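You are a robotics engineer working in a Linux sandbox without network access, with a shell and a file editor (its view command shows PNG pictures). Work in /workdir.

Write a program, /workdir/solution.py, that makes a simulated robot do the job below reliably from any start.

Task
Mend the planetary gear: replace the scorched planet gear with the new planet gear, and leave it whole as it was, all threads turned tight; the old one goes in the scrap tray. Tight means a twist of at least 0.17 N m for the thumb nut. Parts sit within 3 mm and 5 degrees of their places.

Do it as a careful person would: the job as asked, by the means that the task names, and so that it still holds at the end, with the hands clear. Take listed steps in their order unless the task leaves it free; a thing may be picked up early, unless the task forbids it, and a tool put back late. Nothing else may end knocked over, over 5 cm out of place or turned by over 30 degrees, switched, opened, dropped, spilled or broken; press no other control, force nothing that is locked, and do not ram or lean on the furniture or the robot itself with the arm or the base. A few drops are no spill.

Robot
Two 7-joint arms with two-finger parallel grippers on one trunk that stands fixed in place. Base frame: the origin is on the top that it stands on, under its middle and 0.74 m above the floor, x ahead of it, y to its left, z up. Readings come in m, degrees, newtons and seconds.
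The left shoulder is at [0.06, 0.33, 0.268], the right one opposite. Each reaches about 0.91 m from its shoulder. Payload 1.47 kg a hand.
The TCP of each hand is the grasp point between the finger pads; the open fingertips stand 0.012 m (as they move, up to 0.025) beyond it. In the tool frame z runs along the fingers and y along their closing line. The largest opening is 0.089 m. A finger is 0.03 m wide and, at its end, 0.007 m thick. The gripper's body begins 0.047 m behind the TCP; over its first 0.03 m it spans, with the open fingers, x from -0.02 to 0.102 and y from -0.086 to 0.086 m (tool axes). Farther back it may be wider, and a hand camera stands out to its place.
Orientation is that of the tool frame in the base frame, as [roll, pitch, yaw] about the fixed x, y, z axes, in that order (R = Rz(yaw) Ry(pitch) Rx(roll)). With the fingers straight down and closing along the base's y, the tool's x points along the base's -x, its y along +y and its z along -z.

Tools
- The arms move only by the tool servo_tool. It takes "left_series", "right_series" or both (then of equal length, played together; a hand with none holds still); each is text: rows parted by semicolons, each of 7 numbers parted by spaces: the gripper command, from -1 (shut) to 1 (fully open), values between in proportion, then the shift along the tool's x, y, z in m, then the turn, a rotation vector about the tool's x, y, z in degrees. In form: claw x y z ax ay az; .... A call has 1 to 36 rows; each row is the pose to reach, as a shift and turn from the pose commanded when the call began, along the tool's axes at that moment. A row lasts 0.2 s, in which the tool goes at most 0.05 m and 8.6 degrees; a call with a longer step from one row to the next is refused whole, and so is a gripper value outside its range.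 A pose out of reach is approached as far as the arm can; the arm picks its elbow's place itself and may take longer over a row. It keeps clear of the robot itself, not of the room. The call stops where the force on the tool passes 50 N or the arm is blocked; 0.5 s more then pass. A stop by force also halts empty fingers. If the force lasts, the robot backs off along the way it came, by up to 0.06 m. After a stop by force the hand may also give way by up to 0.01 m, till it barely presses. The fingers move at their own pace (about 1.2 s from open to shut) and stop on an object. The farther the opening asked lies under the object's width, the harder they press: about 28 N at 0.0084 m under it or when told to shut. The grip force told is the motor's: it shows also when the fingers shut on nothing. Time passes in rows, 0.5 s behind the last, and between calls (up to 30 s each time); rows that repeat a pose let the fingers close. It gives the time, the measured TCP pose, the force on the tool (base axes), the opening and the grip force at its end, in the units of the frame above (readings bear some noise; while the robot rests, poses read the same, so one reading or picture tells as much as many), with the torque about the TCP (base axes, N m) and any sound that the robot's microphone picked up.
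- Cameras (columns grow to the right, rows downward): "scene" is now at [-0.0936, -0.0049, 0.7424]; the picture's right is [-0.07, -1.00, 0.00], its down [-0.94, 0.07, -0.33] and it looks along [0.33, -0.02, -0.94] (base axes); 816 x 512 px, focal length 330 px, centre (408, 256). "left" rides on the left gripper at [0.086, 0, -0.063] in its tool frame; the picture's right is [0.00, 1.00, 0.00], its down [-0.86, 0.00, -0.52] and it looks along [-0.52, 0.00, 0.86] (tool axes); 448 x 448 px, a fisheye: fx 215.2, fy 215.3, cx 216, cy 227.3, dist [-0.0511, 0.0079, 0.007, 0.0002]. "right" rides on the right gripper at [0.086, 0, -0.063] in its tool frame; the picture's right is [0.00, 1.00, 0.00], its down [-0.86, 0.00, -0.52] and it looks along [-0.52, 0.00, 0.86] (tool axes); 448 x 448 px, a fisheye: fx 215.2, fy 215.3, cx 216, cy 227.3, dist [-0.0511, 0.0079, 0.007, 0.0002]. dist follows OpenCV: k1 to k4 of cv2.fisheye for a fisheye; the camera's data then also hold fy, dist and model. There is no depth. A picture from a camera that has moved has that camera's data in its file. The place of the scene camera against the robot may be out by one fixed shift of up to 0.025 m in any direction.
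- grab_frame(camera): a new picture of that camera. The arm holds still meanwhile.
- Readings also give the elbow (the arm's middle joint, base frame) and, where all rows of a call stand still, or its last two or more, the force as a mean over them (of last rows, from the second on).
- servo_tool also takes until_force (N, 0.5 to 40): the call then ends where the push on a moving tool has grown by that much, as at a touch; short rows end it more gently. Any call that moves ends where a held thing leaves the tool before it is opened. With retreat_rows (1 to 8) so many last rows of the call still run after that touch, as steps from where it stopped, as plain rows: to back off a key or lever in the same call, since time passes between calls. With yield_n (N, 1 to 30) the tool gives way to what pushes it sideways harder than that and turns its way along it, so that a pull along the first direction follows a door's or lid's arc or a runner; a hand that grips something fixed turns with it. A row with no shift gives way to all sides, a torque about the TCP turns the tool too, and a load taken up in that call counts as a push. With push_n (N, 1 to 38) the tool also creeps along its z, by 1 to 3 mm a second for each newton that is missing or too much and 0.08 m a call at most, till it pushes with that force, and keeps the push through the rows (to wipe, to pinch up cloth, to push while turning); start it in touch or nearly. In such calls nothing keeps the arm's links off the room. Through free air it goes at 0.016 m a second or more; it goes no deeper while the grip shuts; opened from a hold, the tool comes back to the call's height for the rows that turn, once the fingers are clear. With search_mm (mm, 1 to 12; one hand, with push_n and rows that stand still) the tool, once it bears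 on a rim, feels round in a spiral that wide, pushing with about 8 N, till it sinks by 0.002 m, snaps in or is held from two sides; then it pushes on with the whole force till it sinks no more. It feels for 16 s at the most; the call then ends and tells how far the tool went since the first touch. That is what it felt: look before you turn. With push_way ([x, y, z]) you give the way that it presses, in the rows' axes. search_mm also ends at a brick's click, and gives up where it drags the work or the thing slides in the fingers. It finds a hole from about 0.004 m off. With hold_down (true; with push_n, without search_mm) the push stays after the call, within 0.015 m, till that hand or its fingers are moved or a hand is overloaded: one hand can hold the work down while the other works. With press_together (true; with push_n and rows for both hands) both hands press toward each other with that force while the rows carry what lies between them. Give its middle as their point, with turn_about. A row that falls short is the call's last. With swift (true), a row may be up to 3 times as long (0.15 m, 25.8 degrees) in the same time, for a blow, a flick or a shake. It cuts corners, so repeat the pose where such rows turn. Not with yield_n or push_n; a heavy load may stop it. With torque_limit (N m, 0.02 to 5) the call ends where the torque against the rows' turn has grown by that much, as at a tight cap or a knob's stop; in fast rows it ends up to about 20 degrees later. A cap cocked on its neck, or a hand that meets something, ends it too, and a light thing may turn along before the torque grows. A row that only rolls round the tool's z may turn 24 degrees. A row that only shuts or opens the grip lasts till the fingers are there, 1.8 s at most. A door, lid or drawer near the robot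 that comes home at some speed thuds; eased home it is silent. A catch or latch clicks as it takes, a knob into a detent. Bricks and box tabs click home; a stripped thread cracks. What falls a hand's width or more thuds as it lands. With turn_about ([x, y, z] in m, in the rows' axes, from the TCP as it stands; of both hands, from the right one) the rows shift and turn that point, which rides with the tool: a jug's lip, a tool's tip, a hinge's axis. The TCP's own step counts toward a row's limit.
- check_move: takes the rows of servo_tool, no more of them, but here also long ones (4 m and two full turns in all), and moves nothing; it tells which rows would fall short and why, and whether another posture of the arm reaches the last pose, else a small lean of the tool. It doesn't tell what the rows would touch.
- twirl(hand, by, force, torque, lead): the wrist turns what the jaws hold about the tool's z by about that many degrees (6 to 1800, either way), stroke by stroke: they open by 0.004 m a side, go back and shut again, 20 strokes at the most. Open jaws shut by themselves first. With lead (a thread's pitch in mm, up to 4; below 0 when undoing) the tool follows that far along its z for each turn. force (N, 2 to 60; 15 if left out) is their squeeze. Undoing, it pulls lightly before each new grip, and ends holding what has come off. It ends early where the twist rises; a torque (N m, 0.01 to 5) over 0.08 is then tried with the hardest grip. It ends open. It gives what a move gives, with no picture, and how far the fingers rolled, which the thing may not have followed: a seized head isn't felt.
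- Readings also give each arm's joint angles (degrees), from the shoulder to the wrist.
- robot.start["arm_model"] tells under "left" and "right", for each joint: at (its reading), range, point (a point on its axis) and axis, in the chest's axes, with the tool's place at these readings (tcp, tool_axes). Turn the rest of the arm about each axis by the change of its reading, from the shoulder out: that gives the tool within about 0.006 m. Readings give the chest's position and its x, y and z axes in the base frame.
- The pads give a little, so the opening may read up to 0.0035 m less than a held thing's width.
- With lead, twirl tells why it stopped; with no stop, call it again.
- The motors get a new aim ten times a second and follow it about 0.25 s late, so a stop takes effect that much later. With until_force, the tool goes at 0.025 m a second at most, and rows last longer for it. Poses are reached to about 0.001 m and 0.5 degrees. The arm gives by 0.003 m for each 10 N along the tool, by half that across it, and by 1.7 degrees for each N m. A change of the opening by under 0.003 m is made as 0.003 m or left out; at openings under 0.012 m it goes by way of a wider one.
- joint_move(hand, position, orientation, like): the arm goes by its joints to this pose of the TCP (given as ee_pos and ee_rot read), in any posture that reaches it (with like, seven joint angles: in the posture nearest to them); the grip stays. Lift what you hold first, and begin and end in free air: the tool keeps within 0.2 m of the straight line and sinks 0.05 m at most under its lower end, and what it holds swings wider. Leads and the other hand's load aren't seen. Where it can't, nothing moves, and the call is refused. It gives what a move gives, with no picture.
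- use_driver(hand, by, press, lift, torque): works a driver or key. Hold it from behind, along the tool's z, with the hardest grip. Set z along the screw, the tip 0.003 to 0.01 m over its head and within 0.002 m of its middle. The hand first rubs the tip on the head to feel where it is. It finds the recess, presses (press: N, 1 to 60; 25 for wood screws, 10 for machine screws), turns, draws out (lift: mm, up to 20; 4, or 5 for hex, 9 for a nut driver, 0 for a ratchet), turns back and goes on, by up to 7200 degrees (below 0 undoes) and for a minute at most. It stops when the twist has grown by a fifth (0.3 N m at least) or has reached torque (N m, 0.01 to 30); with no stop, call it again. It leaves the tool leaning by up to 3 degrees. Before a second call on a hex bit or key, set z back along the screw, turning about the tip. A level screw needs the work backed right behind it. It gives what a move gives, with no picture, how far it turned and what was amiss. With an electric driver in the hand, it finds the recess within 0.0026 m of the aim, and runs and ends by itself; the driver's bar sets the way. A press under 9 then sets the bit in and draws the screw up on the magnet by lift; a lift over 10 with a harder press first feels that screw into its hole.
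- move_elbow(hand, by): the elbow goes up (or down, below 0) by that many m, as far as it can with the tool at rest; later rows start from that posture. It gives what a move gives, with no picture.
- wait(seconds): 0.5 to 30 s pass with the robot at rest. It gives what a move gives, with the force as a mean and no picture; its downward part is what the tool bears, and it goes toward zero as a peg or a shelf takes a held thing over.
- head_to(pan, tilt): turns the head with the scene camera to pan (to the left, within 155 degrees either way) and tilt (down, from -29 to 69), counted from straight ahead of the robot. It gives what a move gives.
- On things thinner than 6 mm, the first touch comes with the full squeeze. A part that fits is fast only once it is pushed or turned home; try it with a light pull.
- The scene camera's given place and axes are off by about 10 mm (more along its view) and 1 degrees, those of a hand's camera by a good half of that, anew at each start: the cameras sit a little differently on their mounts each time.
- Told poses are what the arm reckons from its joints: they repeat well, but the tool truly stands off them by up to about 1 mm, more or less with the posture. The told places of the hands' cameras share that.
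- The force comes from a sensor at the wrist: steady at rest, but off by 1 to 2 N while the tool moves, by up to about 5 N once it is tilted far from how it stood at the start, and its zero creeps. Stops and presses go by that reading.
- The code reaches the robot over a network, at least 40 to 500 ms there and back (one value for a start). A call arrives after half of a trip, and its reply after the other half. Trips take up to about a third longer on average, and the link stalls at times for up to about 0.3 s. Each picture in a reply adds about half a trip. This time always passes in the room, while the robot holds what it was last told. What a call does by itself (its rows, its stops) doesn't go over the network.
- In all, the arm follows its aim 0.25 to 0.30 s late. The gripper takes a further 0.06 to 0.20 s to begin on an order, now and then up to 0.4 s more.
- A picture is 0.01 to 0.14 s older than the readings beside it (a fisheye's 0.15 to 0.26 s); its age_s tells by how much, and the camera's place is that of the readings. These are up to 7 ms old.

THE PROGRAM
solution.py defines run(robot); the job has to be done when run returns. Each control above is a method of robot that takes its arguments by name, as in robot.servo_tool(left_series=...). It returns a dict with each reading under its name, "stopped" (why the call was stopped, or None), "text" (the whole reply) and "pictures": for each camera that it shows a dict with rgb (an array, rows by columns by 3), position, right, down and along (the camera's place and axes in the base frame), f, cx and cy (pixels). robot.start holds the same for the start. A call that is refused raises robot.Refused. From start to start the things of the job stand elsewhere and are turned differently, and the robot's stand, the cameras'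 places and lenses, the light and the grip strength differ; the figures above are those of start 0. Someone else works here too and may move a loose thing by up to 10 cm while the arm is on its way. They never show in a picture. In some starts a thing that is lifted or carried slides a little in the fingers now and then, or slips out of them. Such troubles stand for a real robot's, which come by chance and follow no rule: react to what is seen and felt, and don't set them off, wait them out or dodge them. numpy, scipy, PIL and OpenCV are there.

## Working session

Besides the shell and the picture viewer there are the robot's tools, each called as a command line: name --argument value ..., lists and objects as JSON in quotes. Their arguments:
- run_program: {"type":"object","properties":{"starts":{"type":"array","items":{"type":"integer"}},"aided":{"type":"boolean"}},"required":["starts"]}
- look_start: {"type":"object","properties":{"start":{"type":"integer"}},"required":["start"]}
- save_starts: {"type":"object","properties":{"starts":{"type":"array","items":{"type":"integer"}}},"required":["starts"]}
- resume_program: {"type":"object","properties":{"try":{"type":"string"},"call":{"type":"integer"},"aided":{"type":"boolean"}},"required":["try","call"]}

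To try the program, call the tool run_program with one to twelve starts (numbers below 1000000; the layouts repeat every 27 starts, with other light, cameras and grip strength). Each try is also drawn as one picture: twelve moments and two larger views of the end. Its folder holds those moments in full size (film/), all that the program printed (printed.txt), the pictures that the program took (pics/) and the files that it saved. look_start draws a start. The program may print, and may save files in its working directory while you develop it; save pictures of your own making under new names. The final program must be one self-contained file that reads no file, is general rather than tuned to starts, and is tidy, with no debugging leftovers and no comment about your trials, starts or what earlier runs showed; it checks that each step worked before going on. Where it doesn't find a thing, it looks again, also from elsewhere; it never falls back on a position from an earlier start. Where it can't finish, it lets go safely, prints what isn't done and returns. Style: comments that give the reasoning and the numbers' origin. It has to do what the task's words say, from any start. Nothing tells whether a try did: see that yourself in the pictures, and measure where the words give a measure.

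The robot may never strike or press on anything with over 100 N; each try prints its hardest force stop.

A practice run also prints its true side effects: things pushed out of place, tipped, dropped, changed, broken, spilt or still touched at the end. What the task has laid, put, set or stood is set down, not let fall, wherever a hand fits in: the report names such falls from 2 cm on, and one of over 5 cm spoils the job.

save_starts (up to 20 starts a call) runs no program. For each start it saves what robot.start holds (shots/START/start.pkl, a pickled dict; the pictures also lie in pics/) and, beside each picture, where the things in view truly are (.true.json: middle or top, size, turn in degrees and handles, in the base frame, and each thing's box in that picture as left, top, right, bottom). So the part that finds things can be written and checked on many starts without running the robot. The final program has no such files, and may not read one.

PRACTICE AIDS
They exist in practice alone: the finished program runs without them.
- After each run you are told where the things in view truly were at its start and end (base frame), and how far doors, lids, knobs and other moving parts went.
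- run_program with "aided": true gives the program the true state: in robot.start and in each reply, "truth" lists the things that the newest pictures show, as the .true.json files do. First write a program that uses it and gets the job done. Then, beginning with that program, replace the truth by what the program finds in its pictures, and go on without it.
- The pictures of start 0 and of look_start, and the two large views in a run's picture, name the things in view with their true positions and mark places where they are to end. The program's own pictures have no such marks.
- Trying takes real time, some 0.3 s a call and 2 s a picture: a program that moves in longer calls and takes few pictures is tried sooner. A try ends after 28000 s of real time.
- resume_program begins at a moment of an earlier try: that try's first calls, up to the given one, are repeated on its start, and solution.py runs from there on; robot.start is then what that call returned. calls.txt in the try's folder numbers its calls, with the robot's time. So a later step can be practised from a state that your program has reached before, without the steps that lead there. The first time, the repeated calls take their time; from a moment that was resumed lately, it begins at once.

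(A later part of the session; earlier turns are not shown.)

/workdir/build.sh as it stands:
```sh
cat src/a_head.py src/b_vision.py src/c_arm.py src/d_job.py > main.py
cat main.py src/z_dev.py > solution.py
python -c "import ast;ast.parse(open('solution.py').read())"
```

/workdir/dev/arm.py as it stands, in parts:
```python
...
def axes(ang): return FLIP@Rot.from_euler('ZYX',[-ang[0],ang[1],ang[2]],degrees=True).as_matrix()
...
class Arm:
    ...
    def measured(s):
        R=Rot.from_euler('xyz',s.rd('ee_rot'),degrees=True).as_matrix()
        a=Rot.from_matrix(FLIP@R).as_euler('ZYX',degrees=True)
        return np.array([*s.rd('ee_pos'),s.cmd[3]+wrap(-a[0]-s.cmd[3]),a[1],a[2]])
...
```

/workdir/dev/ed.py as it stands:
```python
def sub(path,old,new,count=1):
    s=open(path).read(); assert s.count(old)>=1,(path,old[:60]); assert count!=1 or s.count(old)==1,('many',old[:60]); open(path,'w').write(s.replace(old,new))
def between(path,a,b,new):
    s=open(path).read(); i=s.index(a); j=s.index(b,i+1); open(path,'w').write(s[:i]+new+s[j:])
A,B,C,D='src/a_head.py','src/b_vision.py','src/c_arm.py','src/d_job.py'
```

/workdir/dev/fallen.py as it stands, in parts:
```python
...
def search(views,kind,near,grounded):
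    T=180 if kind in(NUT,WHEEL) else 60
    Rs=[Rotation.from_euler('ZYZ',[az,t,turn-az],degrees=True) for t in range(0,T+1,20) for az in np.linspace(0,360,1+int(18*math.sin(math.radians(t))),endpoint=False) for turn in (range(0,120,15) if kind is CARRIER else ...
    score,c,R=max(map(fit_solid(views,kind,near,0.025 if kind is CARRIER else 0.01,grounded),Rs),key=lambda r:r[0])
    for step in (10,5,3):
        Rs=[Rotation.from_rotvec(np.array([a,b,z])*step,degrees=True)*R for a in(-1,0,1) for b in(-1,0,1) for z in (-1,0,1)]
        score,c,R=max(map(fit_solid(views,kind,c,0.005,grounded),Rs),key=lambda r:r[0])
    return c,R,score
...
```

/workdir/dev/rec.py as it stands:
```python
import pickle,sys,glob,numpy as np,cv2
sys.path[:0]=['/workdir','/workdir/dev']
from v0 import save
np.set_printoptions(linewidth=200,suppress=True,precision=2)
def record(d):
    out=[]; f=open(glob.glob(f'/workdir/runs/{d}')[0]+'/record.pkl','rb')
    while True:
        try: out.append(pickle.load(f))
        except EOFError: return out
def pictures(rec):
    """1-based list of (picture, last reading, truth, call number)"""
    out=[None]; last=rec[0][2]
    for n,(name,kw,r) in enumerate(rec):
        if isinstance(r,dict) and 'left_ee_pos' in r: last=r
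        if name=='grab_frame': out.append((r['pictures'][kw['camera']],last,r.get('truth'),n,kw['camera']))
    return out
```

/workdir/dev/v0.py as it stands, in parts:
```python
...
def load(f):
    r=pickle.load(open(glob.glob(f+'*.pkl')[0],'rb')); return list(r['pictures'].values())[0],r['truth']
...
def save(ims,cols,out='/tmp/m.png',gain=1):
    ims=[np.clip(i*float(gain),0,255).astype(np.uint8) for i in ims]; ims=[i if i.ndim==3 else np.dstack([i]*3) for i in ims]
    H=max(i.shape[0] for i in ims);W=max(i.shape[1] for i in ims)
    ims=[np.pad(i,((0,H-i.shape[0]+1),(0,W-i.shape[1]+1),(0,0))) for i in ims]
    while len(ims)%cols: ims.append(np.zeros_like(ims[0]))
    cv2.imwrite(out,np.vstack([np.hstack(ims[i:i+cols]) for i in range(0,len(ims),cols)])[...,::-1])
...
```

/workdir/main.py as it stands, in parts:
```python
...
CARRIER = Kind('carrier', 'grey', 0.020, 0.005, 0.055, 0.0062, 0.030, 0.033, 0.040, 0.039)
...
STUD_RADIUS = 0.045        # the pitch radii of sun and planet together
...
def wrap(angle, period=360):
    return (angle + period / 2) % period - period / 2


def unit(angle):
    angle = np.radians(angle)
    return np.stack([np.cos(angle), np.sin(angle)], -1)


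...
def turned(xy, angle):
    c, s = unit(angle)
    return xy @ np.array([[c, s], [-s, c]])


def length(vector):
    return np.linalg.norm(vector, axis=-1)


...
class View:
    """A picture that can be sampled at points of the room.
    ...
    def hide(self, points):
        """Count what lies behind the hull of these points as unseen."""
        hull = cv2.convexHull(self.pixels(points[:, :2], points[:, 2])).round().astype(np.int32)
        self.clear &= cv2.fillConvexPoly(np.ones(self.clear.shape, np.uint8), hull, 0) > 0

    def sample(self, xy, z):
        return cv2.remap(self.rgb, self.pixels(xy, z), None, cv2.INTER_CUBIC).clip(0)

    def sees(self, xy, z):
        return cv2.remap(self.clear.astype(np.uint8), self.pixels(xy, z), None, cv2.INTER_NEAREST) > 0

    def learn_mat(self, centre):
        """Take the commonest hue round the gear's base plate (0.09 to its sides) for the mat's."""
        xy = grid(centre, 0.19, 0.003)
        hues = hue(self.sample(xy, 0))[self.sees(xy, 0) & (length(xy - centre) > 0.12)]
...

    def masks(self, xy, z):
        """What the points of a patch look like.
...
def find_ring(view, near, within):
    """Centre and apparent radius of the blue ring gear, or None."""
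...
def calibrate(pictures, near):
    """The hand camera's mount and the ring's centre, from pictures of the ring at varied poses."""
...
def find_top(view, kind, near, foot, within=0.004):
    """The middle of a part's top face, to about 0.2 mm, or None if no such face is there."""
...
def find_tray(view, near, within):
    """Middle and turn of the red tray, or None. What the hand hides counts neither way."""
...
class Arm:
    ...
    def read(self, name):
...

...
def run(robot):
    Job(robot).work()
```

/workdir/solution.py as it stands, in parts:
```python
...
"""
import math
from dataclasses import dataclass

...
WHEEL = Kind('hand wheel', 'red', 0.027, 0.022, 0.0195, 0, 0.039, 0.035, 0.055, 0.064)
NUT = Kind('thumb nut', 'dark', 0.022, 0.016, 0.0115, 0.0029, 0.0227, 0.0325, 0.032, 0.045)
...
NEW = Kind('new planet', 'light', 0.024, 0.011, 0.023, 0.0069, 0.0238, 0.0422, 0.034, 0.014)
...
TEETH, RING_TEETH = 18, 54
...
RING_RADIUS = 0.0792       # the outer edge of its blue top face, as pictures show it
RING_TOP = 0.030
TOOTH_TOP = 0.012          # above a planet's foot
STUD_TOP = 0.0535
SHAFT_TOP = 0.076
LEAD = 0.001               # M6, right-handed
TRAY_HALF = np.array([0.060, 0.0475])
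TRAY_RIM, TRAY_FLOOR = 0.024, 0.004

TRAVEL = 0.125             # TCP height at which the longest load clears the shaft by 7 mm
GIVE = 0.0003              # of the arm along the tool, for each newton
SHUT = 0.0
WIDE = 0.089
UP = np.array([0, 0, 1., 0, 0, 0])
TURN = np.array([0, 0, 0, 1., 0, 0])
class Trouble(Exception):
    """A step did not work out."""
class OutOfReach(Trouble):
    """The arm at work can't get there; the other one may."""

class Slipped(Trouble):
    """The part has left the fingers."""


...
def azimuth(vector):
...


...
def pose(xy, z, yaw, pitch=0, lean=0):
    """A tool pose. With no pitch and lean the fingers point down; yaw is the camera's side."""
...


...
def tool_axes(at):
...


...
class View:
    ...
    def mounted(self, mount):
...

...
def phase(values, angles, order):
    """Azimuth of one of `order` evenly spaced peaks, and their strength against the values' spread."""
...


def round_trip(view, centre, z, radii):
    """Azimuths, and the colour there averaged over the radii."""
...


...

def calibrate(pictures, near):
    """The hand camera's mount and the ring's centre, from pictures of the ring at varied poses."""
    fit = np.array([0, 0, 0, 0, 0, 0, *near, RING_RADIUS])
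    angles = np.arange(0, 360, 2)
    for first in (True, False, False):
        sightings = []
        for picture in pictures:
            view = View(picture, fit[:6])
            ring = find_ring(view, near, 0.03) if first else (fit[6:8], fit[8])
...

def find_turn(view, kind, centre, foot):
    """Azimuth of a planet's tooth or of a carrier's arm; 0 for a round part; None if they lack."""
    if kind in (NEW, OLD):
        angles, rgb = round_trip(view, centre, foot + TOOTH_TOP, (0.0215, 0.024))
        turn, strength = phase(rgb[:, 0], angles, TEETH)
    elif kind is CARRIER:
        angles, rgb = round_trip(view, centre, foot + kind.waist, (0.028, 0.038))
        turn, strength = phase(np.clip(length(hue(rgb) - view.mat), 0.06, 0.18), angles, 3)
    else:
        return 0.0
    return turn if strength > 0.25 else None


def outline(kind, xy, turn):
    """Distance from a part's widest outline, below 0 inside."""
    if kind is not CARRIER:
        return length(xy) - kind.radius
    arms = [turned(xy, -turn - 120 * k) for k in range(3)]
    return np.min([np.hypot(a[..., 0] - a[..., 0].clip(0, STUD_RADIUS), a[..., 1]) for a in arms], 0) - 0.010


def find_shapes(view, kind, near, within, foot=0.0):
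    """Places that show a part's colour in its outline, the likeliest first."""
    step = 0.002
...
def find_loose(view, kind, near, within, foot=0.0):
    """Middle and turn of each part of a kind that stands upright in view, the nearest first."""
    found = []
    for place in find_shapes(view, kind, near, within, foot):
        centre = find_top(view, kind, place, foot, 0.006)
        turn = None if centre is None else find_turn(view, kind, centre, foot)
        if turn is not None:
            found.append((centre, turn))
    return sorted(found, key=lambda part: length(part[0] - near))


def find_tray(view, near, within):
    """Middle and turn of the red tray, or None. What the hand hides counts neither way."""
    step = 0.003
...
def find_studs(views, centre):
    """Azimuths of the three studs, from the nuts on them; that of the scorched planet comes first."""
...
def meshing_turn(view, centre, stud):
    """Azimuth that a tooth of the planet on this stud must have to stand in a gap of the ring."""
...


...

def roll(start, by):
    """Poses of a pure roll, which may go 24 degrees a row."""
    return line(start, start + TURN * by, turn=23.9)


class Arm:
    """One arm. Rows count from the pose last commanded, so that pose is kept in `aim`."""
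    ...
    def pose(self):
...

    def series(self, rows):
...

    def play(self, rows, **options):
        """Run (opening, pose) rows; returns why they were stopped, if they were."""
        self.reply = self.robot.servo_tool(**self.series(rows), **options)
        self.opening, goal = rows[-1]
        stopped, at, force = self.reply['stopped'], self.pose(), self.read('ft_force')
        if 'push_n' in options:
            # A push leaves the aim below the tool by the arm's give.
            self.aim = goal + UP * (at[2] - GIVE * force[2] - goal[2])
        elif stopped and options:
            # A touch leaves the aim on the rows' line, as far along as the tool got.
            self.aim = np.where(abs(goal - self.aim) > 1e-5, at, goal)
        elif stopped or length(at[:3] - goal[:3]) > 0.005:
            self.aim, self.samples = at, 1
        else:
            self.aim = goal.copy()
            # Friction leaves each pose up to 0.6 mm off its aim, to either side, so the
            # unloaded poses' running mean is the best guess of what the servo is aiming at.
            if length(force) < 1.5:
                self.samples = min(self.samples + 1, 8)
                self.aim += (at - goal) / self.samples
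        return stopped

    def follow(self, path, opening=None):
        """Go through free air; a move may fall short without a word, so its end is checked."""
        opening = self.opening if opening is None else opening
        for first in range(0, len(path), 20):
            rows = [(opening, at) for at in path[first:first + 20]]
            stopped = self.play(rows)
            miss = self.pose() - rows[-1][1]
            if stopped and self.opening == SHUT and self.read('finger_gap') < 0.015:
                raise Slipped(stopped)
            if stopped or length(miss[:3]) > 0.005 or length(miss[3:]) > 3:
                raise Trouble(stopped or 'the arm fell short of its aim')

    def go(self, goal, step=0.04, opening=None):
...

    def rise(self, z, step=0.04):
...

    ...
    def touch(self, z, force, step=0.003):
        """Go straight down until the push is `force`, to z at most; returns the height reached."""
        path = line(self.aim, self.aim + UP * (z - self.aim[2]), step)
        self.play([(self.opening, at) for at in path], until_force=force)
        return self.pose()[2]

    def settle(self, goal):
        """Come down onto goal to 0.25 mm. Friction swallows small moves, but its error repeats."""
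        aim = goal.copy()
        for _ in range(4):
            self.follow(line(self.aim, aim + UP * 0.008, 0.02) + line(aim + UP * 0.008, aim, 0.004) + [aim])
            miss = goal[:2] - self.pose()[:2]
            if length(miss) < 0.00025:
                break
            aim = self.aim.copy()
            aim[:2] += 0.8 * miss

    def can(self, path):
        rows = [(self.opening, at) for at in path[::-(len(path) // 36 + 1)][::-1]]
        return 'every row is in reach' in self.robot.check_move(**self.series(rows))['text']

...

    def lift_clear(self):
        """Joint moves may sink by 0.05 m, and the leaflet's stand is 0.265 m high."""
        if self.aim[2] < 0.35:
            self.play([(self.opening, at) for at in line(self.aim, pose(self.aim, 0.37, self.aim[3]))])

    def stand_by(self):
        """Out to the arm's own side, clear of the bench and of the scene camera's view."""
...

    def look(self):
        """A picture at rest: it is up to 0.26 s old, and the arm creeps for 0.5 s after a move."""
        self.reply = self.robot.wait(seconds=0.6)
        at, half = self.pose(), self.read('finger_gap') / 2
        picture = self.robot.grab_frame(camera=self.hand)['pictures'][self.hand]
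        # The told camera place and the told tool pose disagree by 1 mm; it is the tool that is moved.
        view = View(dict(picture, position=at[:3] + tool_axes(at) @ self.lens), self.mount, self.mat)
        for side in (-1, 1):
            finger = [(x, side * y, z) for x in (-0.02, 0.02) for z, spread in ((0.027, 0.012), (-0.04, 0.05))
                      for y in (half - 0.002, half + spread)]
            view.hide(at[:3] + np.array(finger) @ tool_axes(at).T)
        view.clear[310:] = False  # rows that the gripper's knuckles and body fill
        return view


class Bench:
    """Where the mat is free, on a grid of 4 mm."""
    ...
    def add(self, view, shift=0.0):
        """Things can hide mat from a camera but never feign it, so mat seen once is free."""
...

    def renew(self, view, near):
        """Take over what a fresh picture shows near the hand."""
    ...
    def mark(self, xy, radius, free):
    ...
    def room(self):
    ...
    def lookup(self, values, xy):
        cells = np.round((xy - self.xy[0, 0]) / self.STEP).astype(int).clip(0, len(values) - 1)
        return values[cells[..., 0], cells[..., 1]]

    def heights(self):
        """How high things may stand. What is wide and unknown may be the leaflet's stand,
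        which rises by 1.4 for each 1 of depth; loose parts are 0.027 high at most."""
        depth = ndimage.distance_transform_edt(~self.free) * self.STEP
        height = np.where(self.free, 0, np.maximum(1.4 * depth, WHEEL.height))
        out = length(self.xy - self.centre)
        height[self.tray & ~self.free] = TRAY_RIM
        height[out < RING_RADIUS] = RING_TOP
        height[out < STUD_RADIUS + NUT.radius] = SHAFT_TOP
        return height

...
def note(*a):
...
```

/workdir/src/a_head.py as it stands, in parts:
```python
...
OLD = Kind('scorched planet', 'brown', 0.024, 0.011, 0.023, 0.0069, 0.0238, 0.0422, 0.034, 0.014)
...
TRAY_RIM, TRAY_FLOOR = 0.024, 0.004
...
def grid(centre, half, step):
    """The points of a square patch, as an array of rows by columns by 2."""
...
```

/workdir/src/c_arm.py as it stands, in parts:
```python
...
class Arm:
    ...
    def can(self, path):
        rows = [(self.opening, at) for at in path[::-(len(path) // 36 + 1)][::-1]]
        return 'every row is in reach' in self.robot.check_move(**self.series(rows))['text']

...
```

```bash
cd /workdir && python dev/events.py '018_*' '016_*' 2>&1 | cut -c1-150 | grep -v MOVED | head -60
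```

```text
== 018_start0
== 018_start1
== 018_start10
== 018_start11
== 018_start12
   c116 t189 SLIDE thumb nut [ 0.1 -1.  -1.4 11.2  1. ] at [ 0.286 -0.084  0.104] since c112
   c202 t413 SLIDE thumb nut [ 0.2  0.3 -0.4 20.6  0. ] at [ 0.286 -0.013  0.104] since c198
   c329 t549 SLIDE planet carrier [-0.4  0.8  0.2  0.4  3. ] at [ 0.134 -0.085  0.058] since c328
   c330 t551 SLIDE planet carrier [-0.3 -0.9 -0.2 -0.3 -3. ] at [ 0.133 -0.085  0.049] since c329
== 018_start2
   c308 t462 SLIDE scorched planet gear [ 0.1  0.1 -0.6 -0.1 12. ] at [0.245 0.337 0.096] since c250
   c346 t473 LEFT scorched planet gear [0.231 0.342 0.021]->[0.231 0.342 0.016] yaw 11.0->13.0 tilt 0 since c345 None
== 018_start3
   c158 t330 SLIDE thumb nut [-0.5 -0.3 -0.3 11.7  0. ] at [ 0.204 -0.175  0.103] since c154
   c292 t563 LEFT planet gear [0.05  0.123 0.022]->[0.168 0.005 0.083] yaw -21.0->43.0 tilt 4 since c289 None
== 018_start4
== 018_start5
== 018_start7
== 018_start8
== 018_start9
   c69 t72 SLIDE hand wheel [-0.5 -0.3 -0.9 10.  -1. ] at [0.303 0.043 0.105] since c65
== 016_start1
   c113 t192 SLIDE thumb nut [-0.5  0.2 -3.4  9.4  0. ] at [0.283 0.063 0.107] since c109
== 016_start17
== 016_start19
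== 016_start6
   c76 t76 SLIDE hand wheel [ 0.8  0.6 -1.3  5.  -1. ] at [ 0.298 -0.036  0.014] since c75
   c112 t176 SLIDE thumb nut [  0.7   0.5  -0.7 -14.6   0. ] at [0.197 0.105 0.105] since c108
```

```bash
cd /workdir && cat dev/v0.py | sed -n 1,60p | grep -n "def save" -A12; grep -E "hover|fitted|picked" runs/018_start4/log.txt | cut -c1-130 | head -8; python - <<'E'
import sys; sys.path.insert(0,'/workdir/dev')
from rec import *
import re
ims=[]
for d in ('018_start4','018_start5'):
    P=pictures(record(d))
    for l in open(f'/workdir/runs/{d}/log.txt'):
        if re.search('(hover|fitted|picked) carrier',l):
            ims.append(P[int(l.split()[2][1:])][0]['rgb'])
save(ims,3)
E
```

```text
30:def save(ims,cols,out='/tmp/m.png',gain=1):
31-    ims=[np.clip(i*float(gain),0,255).astype(np.uint8) for i in ims]; ims=[i if i.ndim==3 else np.dstack([i]*3) for i in ims]
32-    H=max(i.shape[0] for i in ims);W=max(i.shape[1] for i in ims)
33-    ims=[np.pad(i,((0,H-i.shape[0]+1),(0,W-i.shape[1]+1),(0,0))) for i in ims]
34-    while len(ims)%cols: ims.append(np.zeros_like(ims[0]))
35-    cv2.imwrite(out,np.vstack([np.hstack(ims[i:i+cols]) for i in range(0,len(ims),cols)])[...,::-1])
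36-def plot(x,y,xl,yl,title='',W=300,H=150):
37-    im=np.full((H,W,3),255,np.uint8); cv2.line(im,(0,int(H*yl[1]/(yl[1]-yl[0]))),(W,int(H*yl[1]/(yl[1]-yl[0]))),(200,200,200))
38-    for a,b in zip(x,y): cv2.circle(im,(int((a-xl[0])/(xl[1]-xl[0])*W),int((yl[1]-b)/(yl[1]-yl[0])*H)),1,(0,0,200),-1)
39-    cv2.putText(im,title,(2,12),0,0.4,(0,0,0)); return im
 495s c291 p45 picked new planet expected [0.0003 -0.0002] seen [0.0004 0.0002]
 500s c297 p46 hover new planet [0.0004 0.0002] [0.0001 0.0002]
 510s c304 p47 fitted new planet [0.0004 -0.0002]
 523s c318 p50 picked carrier expected [0.0001 -0.0000] seen [-0.0002 0.0001]
 528s c324 p51 hover carrier [-0.0002 0.0001] [-0.0002 -0.0000]
 539s c332 p52 fitted carrier [0.0005 -0.0003]
 552s c346 p55 picked thumb nut expected [0.0001 -0.0004] seen [-0.0003 0.0001]
 557s c351 p56 hover thumb nut [-0.0003 0.0001] [-0.0001 -0.0000]
```

View /tmp/m.png

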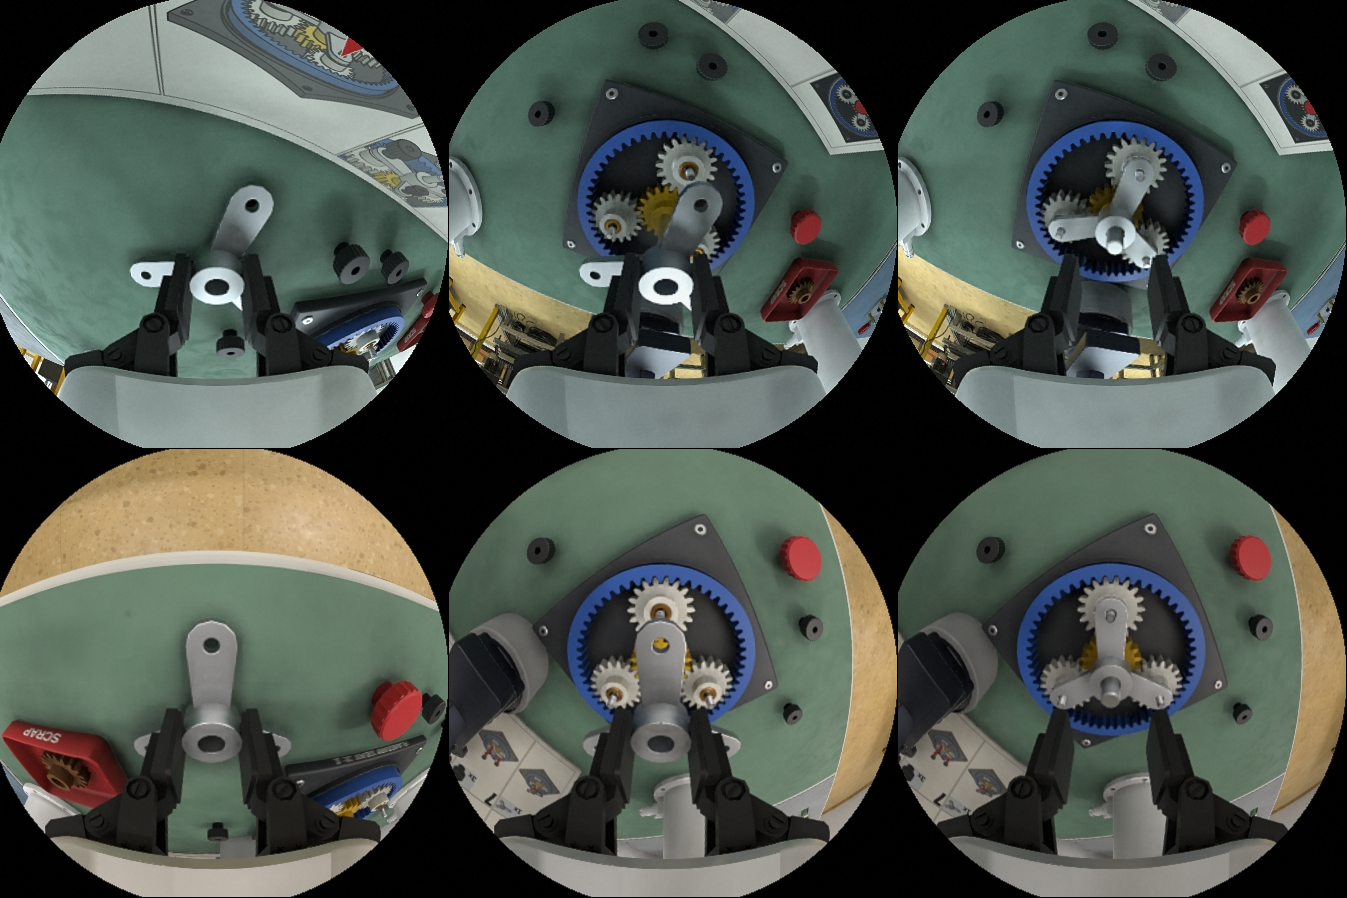

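```bash
cd /workdir && sh build.sh && cat > dev/views.py <<'E'
"""Calibrated views of a recorded run."""
import sys; sys.path.insert(0,'/workdir/dev')
from rec import *
import os,re
import main as M
from main import *
class Run:
    def __init__(s,d):
        s.d=d; s.rec=record(d); s.P=pictures(s.rec); s.start=s.rec[0][2]
        s.log=open(glob.glob(f'/workdir/runs/{d}')[0]+'/log.txt').read().split('\n')
        first=[i for i in range(1,len(s.P)) if s.P[i][4]!='scene'][0]; s.hand=s.P[first][4]
        s.mount,s.mat=np.zeros(6),None
        cache=f'/tmp/cal_{d}.pkl'
        if not os.path.exists(cache):
            vs=[s.view(i) for i in range(first,first+11) if s.P[i][1][s.hand+'_finger_gap']>0.08]
            ring=find_ring(vs[0],np.array(s.P[first][1][s.hand+'_ee_pos'][:2]),0.09)
            s.mount,s.centre=calibrate([v.picture for v in vs],ring[0])
            v=s.view(first); v.learn_mat(s.centre)
            pickle.dump((s.mount,s.centre,v.mat),open(cache,'wb'))
        s.mount,s.centre,s.mat=pickle.load(open(cache,'rb'))
    def view(s,i):
        pic,last,_,_,h=s.P[i]
        place=np.array(last[h+'_ee_pos']); axes=Rotation.from_euler('xyz',last[h+'_ee_rot'],degrees=True).as_matrix()
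        st=s.start; a0=Rotation.from_euler('xyz',st[h+'_ee_rot'],degrees=True).as_matrix()
        lens=(st['pictures'][h]['position']-np.array(st[h+'_ee_pos']))@a0
        view=View(dict(pic,position=place+axes@lens),s.mount,s.mat); half=last[h+'_finger_gap']/2
        for side in (-1,1):
            finger=[(x,side*y,z) for x in(-.02,.02) for z,sp in((.027,.012),(-.04,.05)) for y in(half-.002,half+sp)]
            view.hide(place+np.array(finger)@axes.T)
        view.clear[310:]=False
        return view
    def at(s,pattern):
        return [int(l.split()[2][1:]) for l in s.log if re.search(pattern,l) and re.match(r' *\d+s c\d+ p\d+',l)]
    def truth(s,i,name):
        n=s.P[i][3]
        for m in range(n,min(n+2,len(s.rec))):
            r=s.rec[m][2]
            if isinstance(r,dict) and r.get('truth'):
                t=[t for t in r['truth'] if t['name']==name]
                if t: return t
        return []
    def tcp(s,i): return np.array(s.P[i][1][s.P[i][4]+'_ee_pos'])
RUNS=lambda p:[d.split('/')[-1] for d in sorted(glob.glob('/workdir/runs/'+p))]
E
cat > /tmp/t1.py <<'E'
import sys; sys.path.insert(0,'/workdir/dev')
from views import *
def arm_turn(view,centre,foot):
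    turns=np.arange(0,360,0.5)
    def rim(out):
        side=np.c_[np.linspace(0.02,0.044,9),np.full(9,0.010+out)]
        return np.r_[side,side*[1,-1],[STUD_RADIUS,0]+(0.010+out)*unit(np.arange(-80,81,20))]
    inner,outer=(centre+np.array([turned(rim(out),t) for t in turns]) for out in (-0.0012,0.0012))
    z=foot+CARRIER.waist
    step=length(np.log(view.sample(inner,z)+8)-np.log(view.sample(outer,z)+8)).clip(0,0.3)/0.3
    seen=view.sees(inner,z)&view.sees(outer,z)
    score=(step*seen).reshape(3,-1,step.shape[1]).sum((0,2))/(seen.reshape(3,-1,step.shape[1]).sum((0,2))+3)
    score=ndimage.gaussian_filter1d(score,2,mode='wrap')
    k=score.argmax()
    return turns[k],score[k],score[abs(wrap(turns[:240]-turns[k],120))>8].max()
for d in RUNS('018_*')+RUNS('016_*'):
    R=Run(d); out=[]
    for tag in ('parked.*','picked carrier','hover carrier','fitted carrier'):
        I=R.at(tag)
        if tag.startswith('parked'): I=I[4:5]
        for i in I:
            t=R.truth(i,'planet carrier')
            if not t: continue
            t=t[0]; foot=t['centre'][2]-0.01; v=R.view(i)
            c=find_top(v,CARRIER,R.tcp(i)[:2],foot,0.006) if 'fitted' not in tag else R.centre
            if c is None: out.append('none'); continue
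            a,s,s2=arm_turn(v,c,foot); out.append('%s %5.1f %.2f/%.2f'%(tag[:3],wrap(a-t['yaw'],120),s,s2))
    print(d,' | '.join(out))
E
python /tmp/t1.py
```

```text
018_start0 par -30.0 0.87/0.34 | pic -30.0 0.83/0.46 | hov -30.5 0.81/0.58 | fit -30.0 0.72/0.61
018_start1 par -30.0 0.86/0.35
018_start10 par -30.5 0.85/0.38 | pic -30.5 0.77/0.46 | hov -30.5 0.79/0.60 | fit -31.0 0.70/0.59
018_start11 par -30.0 0.88/0.40 | pic -30.0 0.78/0.66 | hov -29.5 0.75/0.71 | fit -29.5 0.87/0.68
018_start12 par -30.0 0.84/0.37 | pic -30.0 0.79/0.50 | hov -29.5 0.81/0.57 | fit -29.5 0.78/0.64
018_start2 par -30.0 0.85/0.36
018_start3 par -29.5 0.85/0.45
018_start4 par -30.0 0.87/0.36 | pic -30.5 0.78/0.64 | hov -30.5 0.76/0.67 | fit -30.5 0.85/0.68
018_start5 par -30.0 0.85/0.36 | pic -30.0 0.81/0.43 | hov -29.5 0.79/0.55 | fit -29.5 0.73/0.61
018_start7 par -30.0 0.86/0.36 | pic -30.0 0.79/0.47 | hov -30.0 0.81/0.60 | fit -30.0 0.68/0.60
018_start8 par -30.0 0.88/0.40 | pic -30.0 0.82/0.63 | hov -30.0 0.80/0.61 | fit -30.0 0.85/0.64
018_start9 par -30.5 0.88/0.38 | pic -30.0 0.82/0.66 | hov -30.5 0.80/0.63 | fit -30.5 0.86/0.69
016_start1 par -29.5 0.84/0.34
016_start17 par -29.5 0.88/0.41 | pic -30.0 0.83/0.59 | hov -29.5 0.81/0.66 | fit -30.0 0.84/0.67
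016_start19 par -29.5 0.88/0.40 | pic -29.5 0.81/0.54 | hov -30.0 0.82/0.61 | fit -30.0 0.86/0.63
016_start6 par -30.0 0.86/0.36 | pic -30.0 0.83/0.45 | hov -30.0 0.83/0.57 | fit -29.5 0.76/0.62
```

```bash
cd /workdir && cat > /tmp/t1.py <<'E'
import sys; sys.path.insert(0,'/workdir/dev')
from views import *
def arm_turn(view,centre,foot):
    turns, z = np.arange(0, 360, 0.5), foot + CARRIER.waist
    lines = []
    for half in (0.0064, 0.0088, 0.0112):
        side = np.c_[np.linspace(0.02, 0.044, 9), np.full(9, half)]
        rim = np.r_[side, side * [1, -1], [STUD_RADIUS, 0] + half * unit(np.arange(-80, 81, 20))]
        lines.append(centre + np.array([turned(rim, turn) for turn in turns]))
    steps = length(np.diff([np.log(view.sample(xy, z) + 8) for xy in lines], axis=0)).clip(0, 0.3) / 0.3
    seen = view.sees(lines[2], z)
    score = ((steps[1] - steps[0]) * seen).reshape(3, 240, -1).sum((0, 2)) / (seen.reshape(3, 240, -1).sum((0, 2)) + 3)
    score=ndimage.gaussian_filter1d(score,2,mode='wrap')
    k=score.argmax()
    return turns[k],score[k],score[abs(wrap(turns[:240]-turns[k],120))>8].max()
for d in RUNS('018_*')+RUNS('016_*'):
    R=Run(d); out=[]
    for tag in ('parked.*','picked carrier','hover carrier','fitted carrier'):
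        I=R.at(tag)
        if tag.startswith('parked'): I=I[4:5]
        for i in I:
            t=R.truth(i,'planet carrier')
            if not t: continue
            t=t[0]; foot=t['centre'][2]-0.01; v=R.view(i)
            c=find_top(v,CARRIER,R.tcp(i)[:2],foot,0.006) if 'fitted' not in tag else R.centre
            if c is None: out.append('none'); continue
            a,s,s2=arm_turn(v,c,foot); out.append('%s %4.1f %.2f/%.2f'%(tag[:3],wrap(a-t['yaw']+30,120),s,s2))
    I=R.at('set down scorched')
    if I and I[0]+1<len(R.P):
        i=I[0]+1; t=R.truth(i,'scorched planet gear'); v=R.view(i)
        if t:
            c=np.array(t[0]['centre'][:2]); top=find_top(v,OLD,c,TRAY_FLOOR,0.01); tr=find_tray(v,c,0.08)
            out.append('%s brown %.2f loc %s'%(None if top is None else (top-c)*1e3,v.masks(grid(c,0.016,0.001),0.016)['brown'].mean(),None if tr is None else turned(c-tr[0],-tr[1])*1e3))
    print(d[4:],' | '.join(out))
E
python /tmp/t1.py; grep -h fitted runs/01[68]*/log.txt | awk '{print $5,$6,$7,$8,$9}' | python -c "
import sys,re,collections,numpy as np
D=collections.defaultdict(list)
for l in sys.stdin:
    m=re.search(r'\[(\S+) (\S+)\]',l); D[l.split()[0]].append(np.hypot(float(m[1]),float(m[2]))*1e3 if m else np.nan)
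for k,v in D.items(): print(k,len(v),np.isnan(v).sum(),np.round(np.nanmean(v),2),np.round(np.nanmax(v),2))"
```

```text
start0 par  0.0 0.67/0.05 | pic  0.0 0.60/0.04 | hov -0.5 0.55/0.09 | fit  0.0 0.51/0.06 | [0.31 0.75] brown 1.00 loc [0. 0.]
start1 par  0.0 0.64/0.05
start10 par -0.5 0.65/0.05 | pic -1.0 0.60/0.03 | hov -0.5 0.54/0.08 | fit -0.5 0.50/0.07 | [ 0.29 -0.23] brown 1.00 loc [0. 0.]
start11 par  0.0 0.61/0.03 | pic  0.0 0.35/0.08 | hov  0.5 0.36/0.13 | fit  0.5 0.60/0.08 | [1.37 1.05] brown 0.91 loc [-2.98 -0.31]
start12 par  0.5 0.63/0.05 | pic  0.5 0.56/0.05 | hov  0.0 0.57/0.04 | fit  0.5 0.59/0.07 | [0.36 0.01] brown 1.00 loc [3.  0.1]
start2 par  0.0 0.56/0.05 | [ 0.54 -0.25] brown 1.00 loc [ 3.21 -5.89]
start3 par  0.5 0.64/0.04 | [-2.05  0.62] brown 1.00 loc [-0.1 -3. ]
start4 par  0.0 0.64/0.04 | pic -0.5 0.52/0.05 | hov -0.5 0.50/0.17 | fit  0.0 0.54/0.09 | [-0.03 -0.26] brown 0.99 loc [0. 0.]
start5 par  0.5 0.66/0.04 | pic  0.0 0.60/0.04 | hov  0.5 0.53/0.07 | fit  0.0 0.52/0.07 | [-0.64  0.36] brown 1.00 loc [ 2.89 -3.1 ]
start7 par  0.0 0.65/0.04 | pic  0.0 0.55/0.06 | hov  0.0 0.58/0.07 | fit  0.0 0.50/0.10 | [-0.23 -0.2 ] brown 1.00 loc [0. 0.]
start8 par  0.0 0.65/0.04 | pic  0.5 0.50/0.08 | hov  0.5 0.50/0.07 | fit  0.0 0.65/0.08 | [-0.43 -0.38] brown 0.95 loc [3. 0.]
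start9 par -0.5 0.64/0.05 | pic  0.5 0.57/0.04 | hov -0.5 0.54/0.07 | fit -0.5 0.61/0.08 | [ 0.4  -0.57] brown 0.98 loc [0. 0.]
start1 par  0.5 0.63/0.05
start17 par  0.5 0.59/0.05 | pic  0.0 0.56/0.05 | hov  0.5 0.53/0.11 | fit  0.5 0.54/0.08 | [0.78 0.04] brown 0.94 loc [0. 0.]
start19 par  0.5 0.65/0.05 | pic  0.5 0.58/0.05 | hov -0.5 0.61/0.07 | fit  0.0 0.63/0.06 | [-0.69 -0.01] brown 0.99 loc [4.01 1.38]
start6 par  0.0 0.64/0.04 | pic  0.0 0.59/0.06 | hov  0.5 0.54/0.08 | fit  0.5 0.54/0.06 | [ 0.39 -0.09] brown 1.00 loc [ 0.1 -3. ]
new 12 4 0.44 0.73
carrier 12 7 0.46 0.58
thumb 35 0 0.33 0.98
hand 11 0 1.02 1.7
```

```bash
cd /workdir && python - <<'E'
import sys; sys.path.insert(0,'/workdir/dev')
from rec import *
import re,collections
C=collections.Counter(); ex={}
for d in ('018_start2','018_start10','018_start1'):
    for name,kw,r in record(d):
        if name=='check_move' and isinstance(r,dict):
            k=re.sub(r'[-\d.]+','#',r['text']); k=re.sub(r'(#, )+','',k); C[k]+=1; ex[k]=r['text']
for k,n in C.most_common(9): print(n,ex[k][:520].replace('\n',' / '),'\n')
E
```

```text
110 every row is in reach 

52 right hand would fall short: row 2, 3, 4, 5, 6, 7, 8, 9, 10, 11, 12, 13, 14, 15, 16, 17, 18, 19, 20, 21, 22 (row 2: the arm would meet the other arm; short by 0.006 m and 0.0 degrees; another posture of the arm reaches the last pose) 

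47 right hand would fall short: row 14, 15, 16, 17, 18, 19 (row 14: the arm would meet the other arm; short by 0.012 m and 2.0 degrees; no clear posture reaches the last pose from here; it does with the tool turned by [10.0, 11.0, 0.0] degrees about the base axes) 

18 right hand would fall short: row 11, 12, 13, 14, 15 (row 11: the arm would meet the robot's body; short by 0.023 m and 7.0 degrees; no clear posture reaches the last pose from here) 

1 right hand would fall short: row 4, 7, 8, 9, 10, 11, 12, 13, 14 (row 4: the arm is stretched; short by 0.002 m and 4.0 degrees; no clear posture reaches the last pose from here; it does with the tool turned by [11.0, 10.0, 0.0] degrees about the base axes) 
```

```bash
cd /workdir && grep -h tighten runs/018*/log.txt | cut -d' ' -f5- | cut -c1-150 | awk 'NR%2==0' | head -16; grep -h -E "screw (1[2-9])" runs/018_start4/log.txt | head -6 | cut -c1-140; grep -h -E "pull|wheel True|wheel False" runs/018_start4/log.txt | cut -c1-120
```

```text
tighten 0.15 0.23 0.23 0.27 0.22 0.25 0.33
tighten 0.18 0.25 0.27 0.21 0.34
tighten 0.07 0.10 0.18 0.16 0.29 0.26 0.29
tighten 0.10 0.15 0.19 0.17 0.36 0.29
tighten 0.16 0.23 0.23 0.19 0.21 0.25 0.39
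tighten 0.19 0.25 0.26 0.30
tighten 0.14 0.28 0.33 0.19
tighten 0.11 0.16 0.16 0.17 0.32 0.40
tighten 0.22 0.25 0.31
tighten 0.23 0.21 0.31 0.25
tighten 0.21 0.12 0.30 0.18 0.28
tighten 0.17 0.14 0.18 0.33 0.37
tighten 0.18 0.20 0.29 0.30
 642s c382 p56 screw 12 0.0455 F [-0.7 -2.7 1.3] T 0.0000 -71.5000 False
 649s c384 p56 screw 13 0.0443 F [-0.2000 -2.2 -0.4000] T 0.0100 -71.5000 False
 657s c386 p56 screw 14 0.0444 F [0.6 -3.9 -0.5] T 0.0700 -71.5000 False
 662s c388 p56 screw 15 0.0445 F [0.0000 2.2 2.0] T -0.1400 43.5000 True
 772s c445 p61 screw 12 0.0449 F [0.8 -0.4000 -0.8] T -0.0200 -71.5125 False
 780s c447 p61 screw 13 0.0460 F [-0.2000 1.7 1.8] T -0.0200 -71.5000 False
 584s c363 p56 pull [1.8 -8.5 -11.8]
 715s c426 p61 pull [2.1 -3.3 -8.4]
 843s c488 p66 pull [1.7 -5.0 -12.1]
 960s c546 p71 wheel True -0.0003 [-3.8 7.7 23.8]
```

```bash
cd /workdir && python - <<'E'
import sys; sys.path.insert(0,'/workdir/dev')
from views import *
for d in RUNS('018_*')+RUNS('016_*'):
    L=open(f'runs/{d}/log.txt').read().split('\n'); T=[];S=[]
    for l in L:
        m=re.search(r'screw (\d+) .* T (\S+) \S+ (\w+)',l)
        if m:
            if 2<int(m[1])<12: T.append(float(m[2]))
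            if m[3]=='True': S.append((int(m[1]),float(m[2])))
    if T: print(d,'%.3f %.3f'%(np.mean(T),np.std(T)),S)
E
ls runs/018_start4; grep -i -E "nut|wheel" runs/018_start4/printed.txt | head
```

```text
018_start0 -0.011 0.017 [(15, -0.2), (15, -0.15), (15, -0.16)]
018_start10 0.017 0.009 [(15, -0.16), (15, 0.01)]
018_start11 0.008 0.020 [(15, -0.17), (15, -0.12), (15, -0.09)]
018_start12 0.021 0.014 [(15, -0.09), (15, -0.14), (15, -0.05)]
018_start4 0.002 0.020 [(15, -0.14), (15, -0.13), (15, -0.08)]
018_start5 0.010 0.018 [(15, -0.14), (15, -0.08), (15, -0.08)]
018_start7 0.028 0.014 [(15, -0.08), (15, -0.08), (15, -0.1)]
018_start8 -0.007 0.019 [(15, -0.11), (15, -0.08), (15, -0.1)]
018_start9 0.012 0.016 [(15, -0.07), (15, -0.14), (15, -0.18)]
calls.txt
film
film.png
log.txt
pics
printed.txt
record.pkl
solution.py
```

```bash
cd /workdir && mkdir -p old && cp -r src old/src_v1 && python - <<'E'
import sys; sys.path.insert(0,'dev')
from ed import *
# ---- head
sub(A,'''class Slipped(Trouble):
    """The part has left the fingers."""''','''class Astray(Trouble):
    """The part is not where it should be: it has left the fingers, or fallen over."""''')
sub(A,'''TRAVEL = 0.125             # TCP height at which the longest load clears the shaft by 7 mm''',
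'''TRAVEL = 0.125             # TCP height at which the fingertips clear the whole gear by 9 mm''')
# ---- vision
between(B,'def find_turn(','def outline(','''def find_turn(view, kind, centre, foot):
    """Azimuth of a planet's tooth or of a carrier's arm; 0 for a round part; None if they lack."""
    if kind in (NEW, OLD):
        angles, rgb = round_trip(view, centre, foot + TOOTH_TOP, (0.0215, 0.024))
        turn, strength = phase(rgb[:, 0], angles, TEETH)
        return turn if strength > 0.25 else None
    if kind is not CARRIER:
        return 0.0
    # The carrier mirrors its surroundings, so its colour says little. But the colour jumps
    # across an arm's edge and not just inside it: three lines are traced, 2.4 mm apart.
    turns, z, lines = np.arange(0, 360, 0.5), foot + kind.waist, []
    for half in ARM_HALF + np.array([-0.0036, -0.0012, 0.0012]):
        side = np.c_[np.linspace(0.02, 0.044, 9), np.full(9, half)]
        line = np.r_[side, side * [1, -1], [STUD_RADIUS, 0] + half * unit(np.arange(-80, 81, 20))]
        lines.append(centre + np.array([turned(line, turn) for turn in turns]))
    inside, across = length(np.diff([np.log(view.sample(xy, z) + 8) for xy in lines], axis=0)).clip(0, 0.3) / 0.3
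    seen = view.sees(lines[2], z).reshape(3, len(turns) // 3, -1)
    score = ((across - inside).reshape(seen.shape) * seen).sum((0, 2)) / (seen.sum((0, 2)) + 3)
    score = ndimage.gaussian_filter1d(score, 2, mode='wrap')
    return turns[score.argmax()] if score.max() > 0.22 else None


''')
sub(B,'for a in arms], 0) - 0.010','for a in arms], 0) - ARM_HALF')
sub(A,'''STUD_TOP = 0.0535''','''ARM_HALF = 0.010           # half the width of a carrier's arm
STUD_TOP = 0.0535''')
sub(B,'''        centre = find_top(view, kind, place, foot, 0.006)
        turn = None if centre is None else find_turn(view, kind, centre, foot)
        if turn is not None:
            found.append((centre, turn))''','''        centre = find_top(view, kind, place, foot, 0.006)
        if centre is None:
            continue
        # A nut on its head shows a bore as well, but there the mat begins close behind it.
        behind = centre + 0.009 * unit(azimuth(centre - view.place[:2]))
        if kind is NUT and view.masks(grid(behind, 0.001, 0.0005), foot + kind.height)['mat'].mean() > 0.5:
            continue
        if (turn := find_turn(view, kind, centre, foot)) is not None:
            found.append((centre, turn))''')

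# ---- arm
sub(C,'''def roll(start, by):''','''def through(stops, step=0.04):
    return [at for a, b in zip(stops, stops[1:]) if not np.allclose(a, b) for at in line(a, b, step)]


def roll(start, by):''')
sub(C,'''                self.aim += (at - goal) / self.samples
        return stopped
''','''                self.aim += (at - goal) / self.samples
        self.check_grip()
        return stopped

    def check_grip(self):
        """Fingers are only ever shut on a part, and the narrowest is 0.0227 wide."""
        if self.opening == SHUT and (self.read('finger_gap') < 0.016 or 'left the tool' in str(self.reply['stopped'])):
            raise Astray('the fingers are empty')
''')
sub(C,'''            if stopped and self.opening == SHUT and self.read('finger_gap') < 0.015:
                raise Slipped(stopped)
''','')
sub(C,'''        self.play([(self.opening, at) for at in path], until_force=force)
        return self.pose()[2]
''','''        self.play([(self.opening, at) for at in path], until_force=force)
        return self.pose()[2]

    def lower(self, z):
        """Go straight down through what should be free air, ready to stop at a touch."""
        if self.aim[2] > z and self.touch(z, 5, 0.005) > z + 0.002:
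            raise Trouble('the hand met something on its way down')

    def holds_fast(self):
        """Try what is in the fingers with a light pull: 2.5 mm, which makes 8 N if it stays."""
        aim = self.aim.copy()
        self.play([(SHUT, aim + UP * 0.0025)] * 3)
        pull = -self.read('ft_force')[2]
        self.play([(SHUT, aim)])
        note('pull', pull)
        return pull > 2.5
''')
between(C,'    def can(self, path):','    def lift_clear(self):','''    def verdict(self, path):
        rows = [(self.opening, at) for at in path[::-(len(path) // 36 + 1)][::-1]]
        return self.robot.check_move(**self.series(rows))['text']

    def can(self, path):
        return 'every row is in reach' in self.verdict(path)

    def route(self, goal, floor, step):
        """A way that keeps above floor(poses) and ends over goal, from where goal can be reached.

        Near the robot's own body the tool may have to turn last, first, or up over the gear.
        """
        start, hub = self.aim, [*self.centre, TRAVEL]
        for via in ([], [np.r_[goal[:3], start[3:]]], [np.r_[start[:3], goal[3:]]],
                    [np.r_[hub, start[3:]], np.r_[hub, goal[3:]]]):
            across = np.array([start, *through([start, *via, goal], step)])
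            across[:, 2] = np.maximum(across[:, 2], ndimage.maximum_filter1d(floor(across), 3))
            path = through([start, *across])
            verdict = self.verdict(path + line(across[-1], goal))
            if 'every row is in reach' in verdict:
                return path
            if 'no clear posture' in verdict:
                break
        return None

    def yaws(self, xy):
        """The yaws that the wrist allows there: 165 degrees to either side of the arm's heading."""
        heading = azimuth(xy[:2] - self.base)
        return [yaw for yaw in np.arange(-270, 271, 22.5) if abs(yaw - heading) < 161]

    def swing(self, goal):
        """Go by the joints, high above the bench, into the plain elbow-up posture."""
        heading = azimuth(goal[:2] - self.base)
        self.reply = self.robot.joint_move(
            hand=self.hand, position=goal[:3].tolist(), orientation=[180, 0, float(wrap(goal[3]))],
            like=[-self.side * heading, -25, 0, 115, 0, 80, self.side * (goal[3] - heading)])
        self.aim, self.samples = goal.copy(), 4
        if length(self.pose()[:3] - goal[:3]) > 0.01:
            self.aim = self.pose()
            raise Trouble(f'the {self.hand} arm did not swing round')

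''')
sub(C,'''        self.reply = self.robot.wait(seconds=0.6)
        at, half''','''        self.reply = self.robot.wait(seconds=0.6)
        self.check_grip()
        at, half''')
s=open(C).read(); i=s.index('    def heights(self):')
s=s[:i]+'''    def heights(self, posts):
        """How high things may stand, given the gear's (place, radius, top) posts.

        Loose parts are 0.027 high at most. What is wide and unknown may be the leaflet's stand,
        which rises by 1.4 for each 1 of depth. The corners of the gear's plate lie 0.127 out.
        """
        plate = length(self.xy - self.centre) < 0.13
        depth = ndimage.distance_transform_edt(~(self.free | self.tray | plate)) * self.STEP
        height = np.where(self.free, 0, np.maximum(1.4 * depth, WHEEL.height))
        height[self.tray & ~self.free] = TRAY_RIM
        for place, radius, top in [(self.centre, RING_RADIUS, RING_TOP), *posts]:
            height[(length(self.xy - place) < radius) & (height < top)] = top
        return height

    def clashes(self, poses, points, heights):
        """For each pose and each point of the tool, how deep it would lie in things."""
        points = np.array([at[:3] + points @ tool_axes(at).T for at in poses])
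        there = self.lookup(heights, points)
        return np.where(there > 0, there - points[..., 2], -1)


def hand_points(opening):
    """The underside of the gripper's body and the outside of its fingers, in the tool's frame."""
    body = [(x, y, -0.047) for x in np.linspace(-0.03, 0.11, 8) for y in np.linspace(-0.086, 0.086, 9)]
    fingers = [(x, side * (opening / 2 + out), z) for x in (-0.016, 0, 0.016) for side in (-1, 1)
               for out, z in ((0.002, 0.025), (0.012, 0.025), (0.022, 0.01), (0.035, -0.005))]
    return np.array(body + fingers)


'''
s=s.replace("np.round((xy - self.xy[0, 0])","np.round((xy[..., :2] - self.xy[0, 0])")
open(C,'w').write(s)
E
cat > src/d_job.py <<'E'
# ---------------------------------------------------------------------------------- the job

@dataclass
class Part:
    kind: Kind
    stud: float = None        # azimuth of its stud; None for the parts on the sun's shaft
    place: np.ndarray = None  # where it was last known to be loose; None while it is in the gear
    turn: float = 0.0         # azimuth of a tooth or arm; for the wheel, its turn since it came off
    astray: bool = False      # it went missing at `place`, and has not been found since


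@dataclass
class Hold:
    """How a part sits in the fingers."""
    part: Part
    hang: float          # its foot below the TCP
    offset: np.ndarray   # its middle from the TCP, in the axes of a tool at yaw 0
    turn: float          # its turn against the tool's yaw
    pitch: float = 0.0   # of the tool, when the part is upright

    def tool_pose(self, xy, foot, yaw):
        return pose(xy - turned(self.offset, yaw), foot + self.hang, yaw, self.pitch)

    def points(self):
        """Points all over the part's top and underside, in the tool's frame."""
        kind = self.part.kind
        disc = [self.offset + radius * unit(angle) for radius in np.linspace(0, kind.radius, 5)
                for angle in range(0, 360, 15)]
        points = [(*xy, z - self.hang) for xy in disc for z in (0, kind.height)]
        return np.array(points) @ tool_axes(pose((0, 0), 0, 0, self.pitch))


# Where to try next when a part bears on a rim: rings of 0.7 and 1.4 mm round the aim.
PROBES = [np.zeros(2)] * 2 + [0.0007 * ring * unit(60 * k / ring) for ring in (1, 2) for k in range(6 * ring)]
# Degrees of one stroke on a nut: six rows of pure roll.
STROKE = 143
ATTEMPTS = 8


class Job:
    def __init__(self, robot):
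        self.robot = robot
        self.arms = [Arm(robot, 'left'), Arm(robot, 'right')]
        self.arm = self.bench = self.hold = self.tray = None
        self.wheel, self.carrier, self.old, self.new = Part(WHEEL), Part(CARRIER), Part(OLD), Part(NEW)
        self.nuts = [Part(NUT) for _ in range(3)]
        self.parts = [self.wheel, *self.nuts, self.carrier, self.old, self.new]

    # ------------------------------------------------------------ getting to know the bench

    def survey(self):
        for arm in self.arms:
            arm.stand_by()
        for pan, tilt in ((0, 69), (0, 50), (40, 60), (-40, 60)):
            self.robot.head_to(pan=pan, tilt=tilt)
            self.robot.wait(seconds=0.5)
            scene = View(self.robot.grab_frame(camera='scene')['pictures']['scene'])
            if ring := find_ring(scene, np.array([0.25, 0]), 0.4):
                break
        else:
            raise Trouble('the planetary gear is not to be seen')
        centre = ring[0]
        scene.learn_mat(centre)
        spares, tray = find_shapes(scene, NEW, centre, 0.45), find_tray(scene, centre, 0.45)
        # An arm can't work close to its own base, so the one across from the spare gear begins.
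        far_side = spares[0] if spares else tray[0] if tray else centre
        self.bring_in(self.arms[int(far_side[1] > centre[1])], centre)
        views = self.calibrate(centre)

        # The scene camera is out by up to 0.035 m; the ring shows by how much.
        shift = centre - self.arm.centre
        self.bench = Bench(self.arm.centre)
        self.bench.add(scene, shift)
        for view in views:
            self.bench.add(view)
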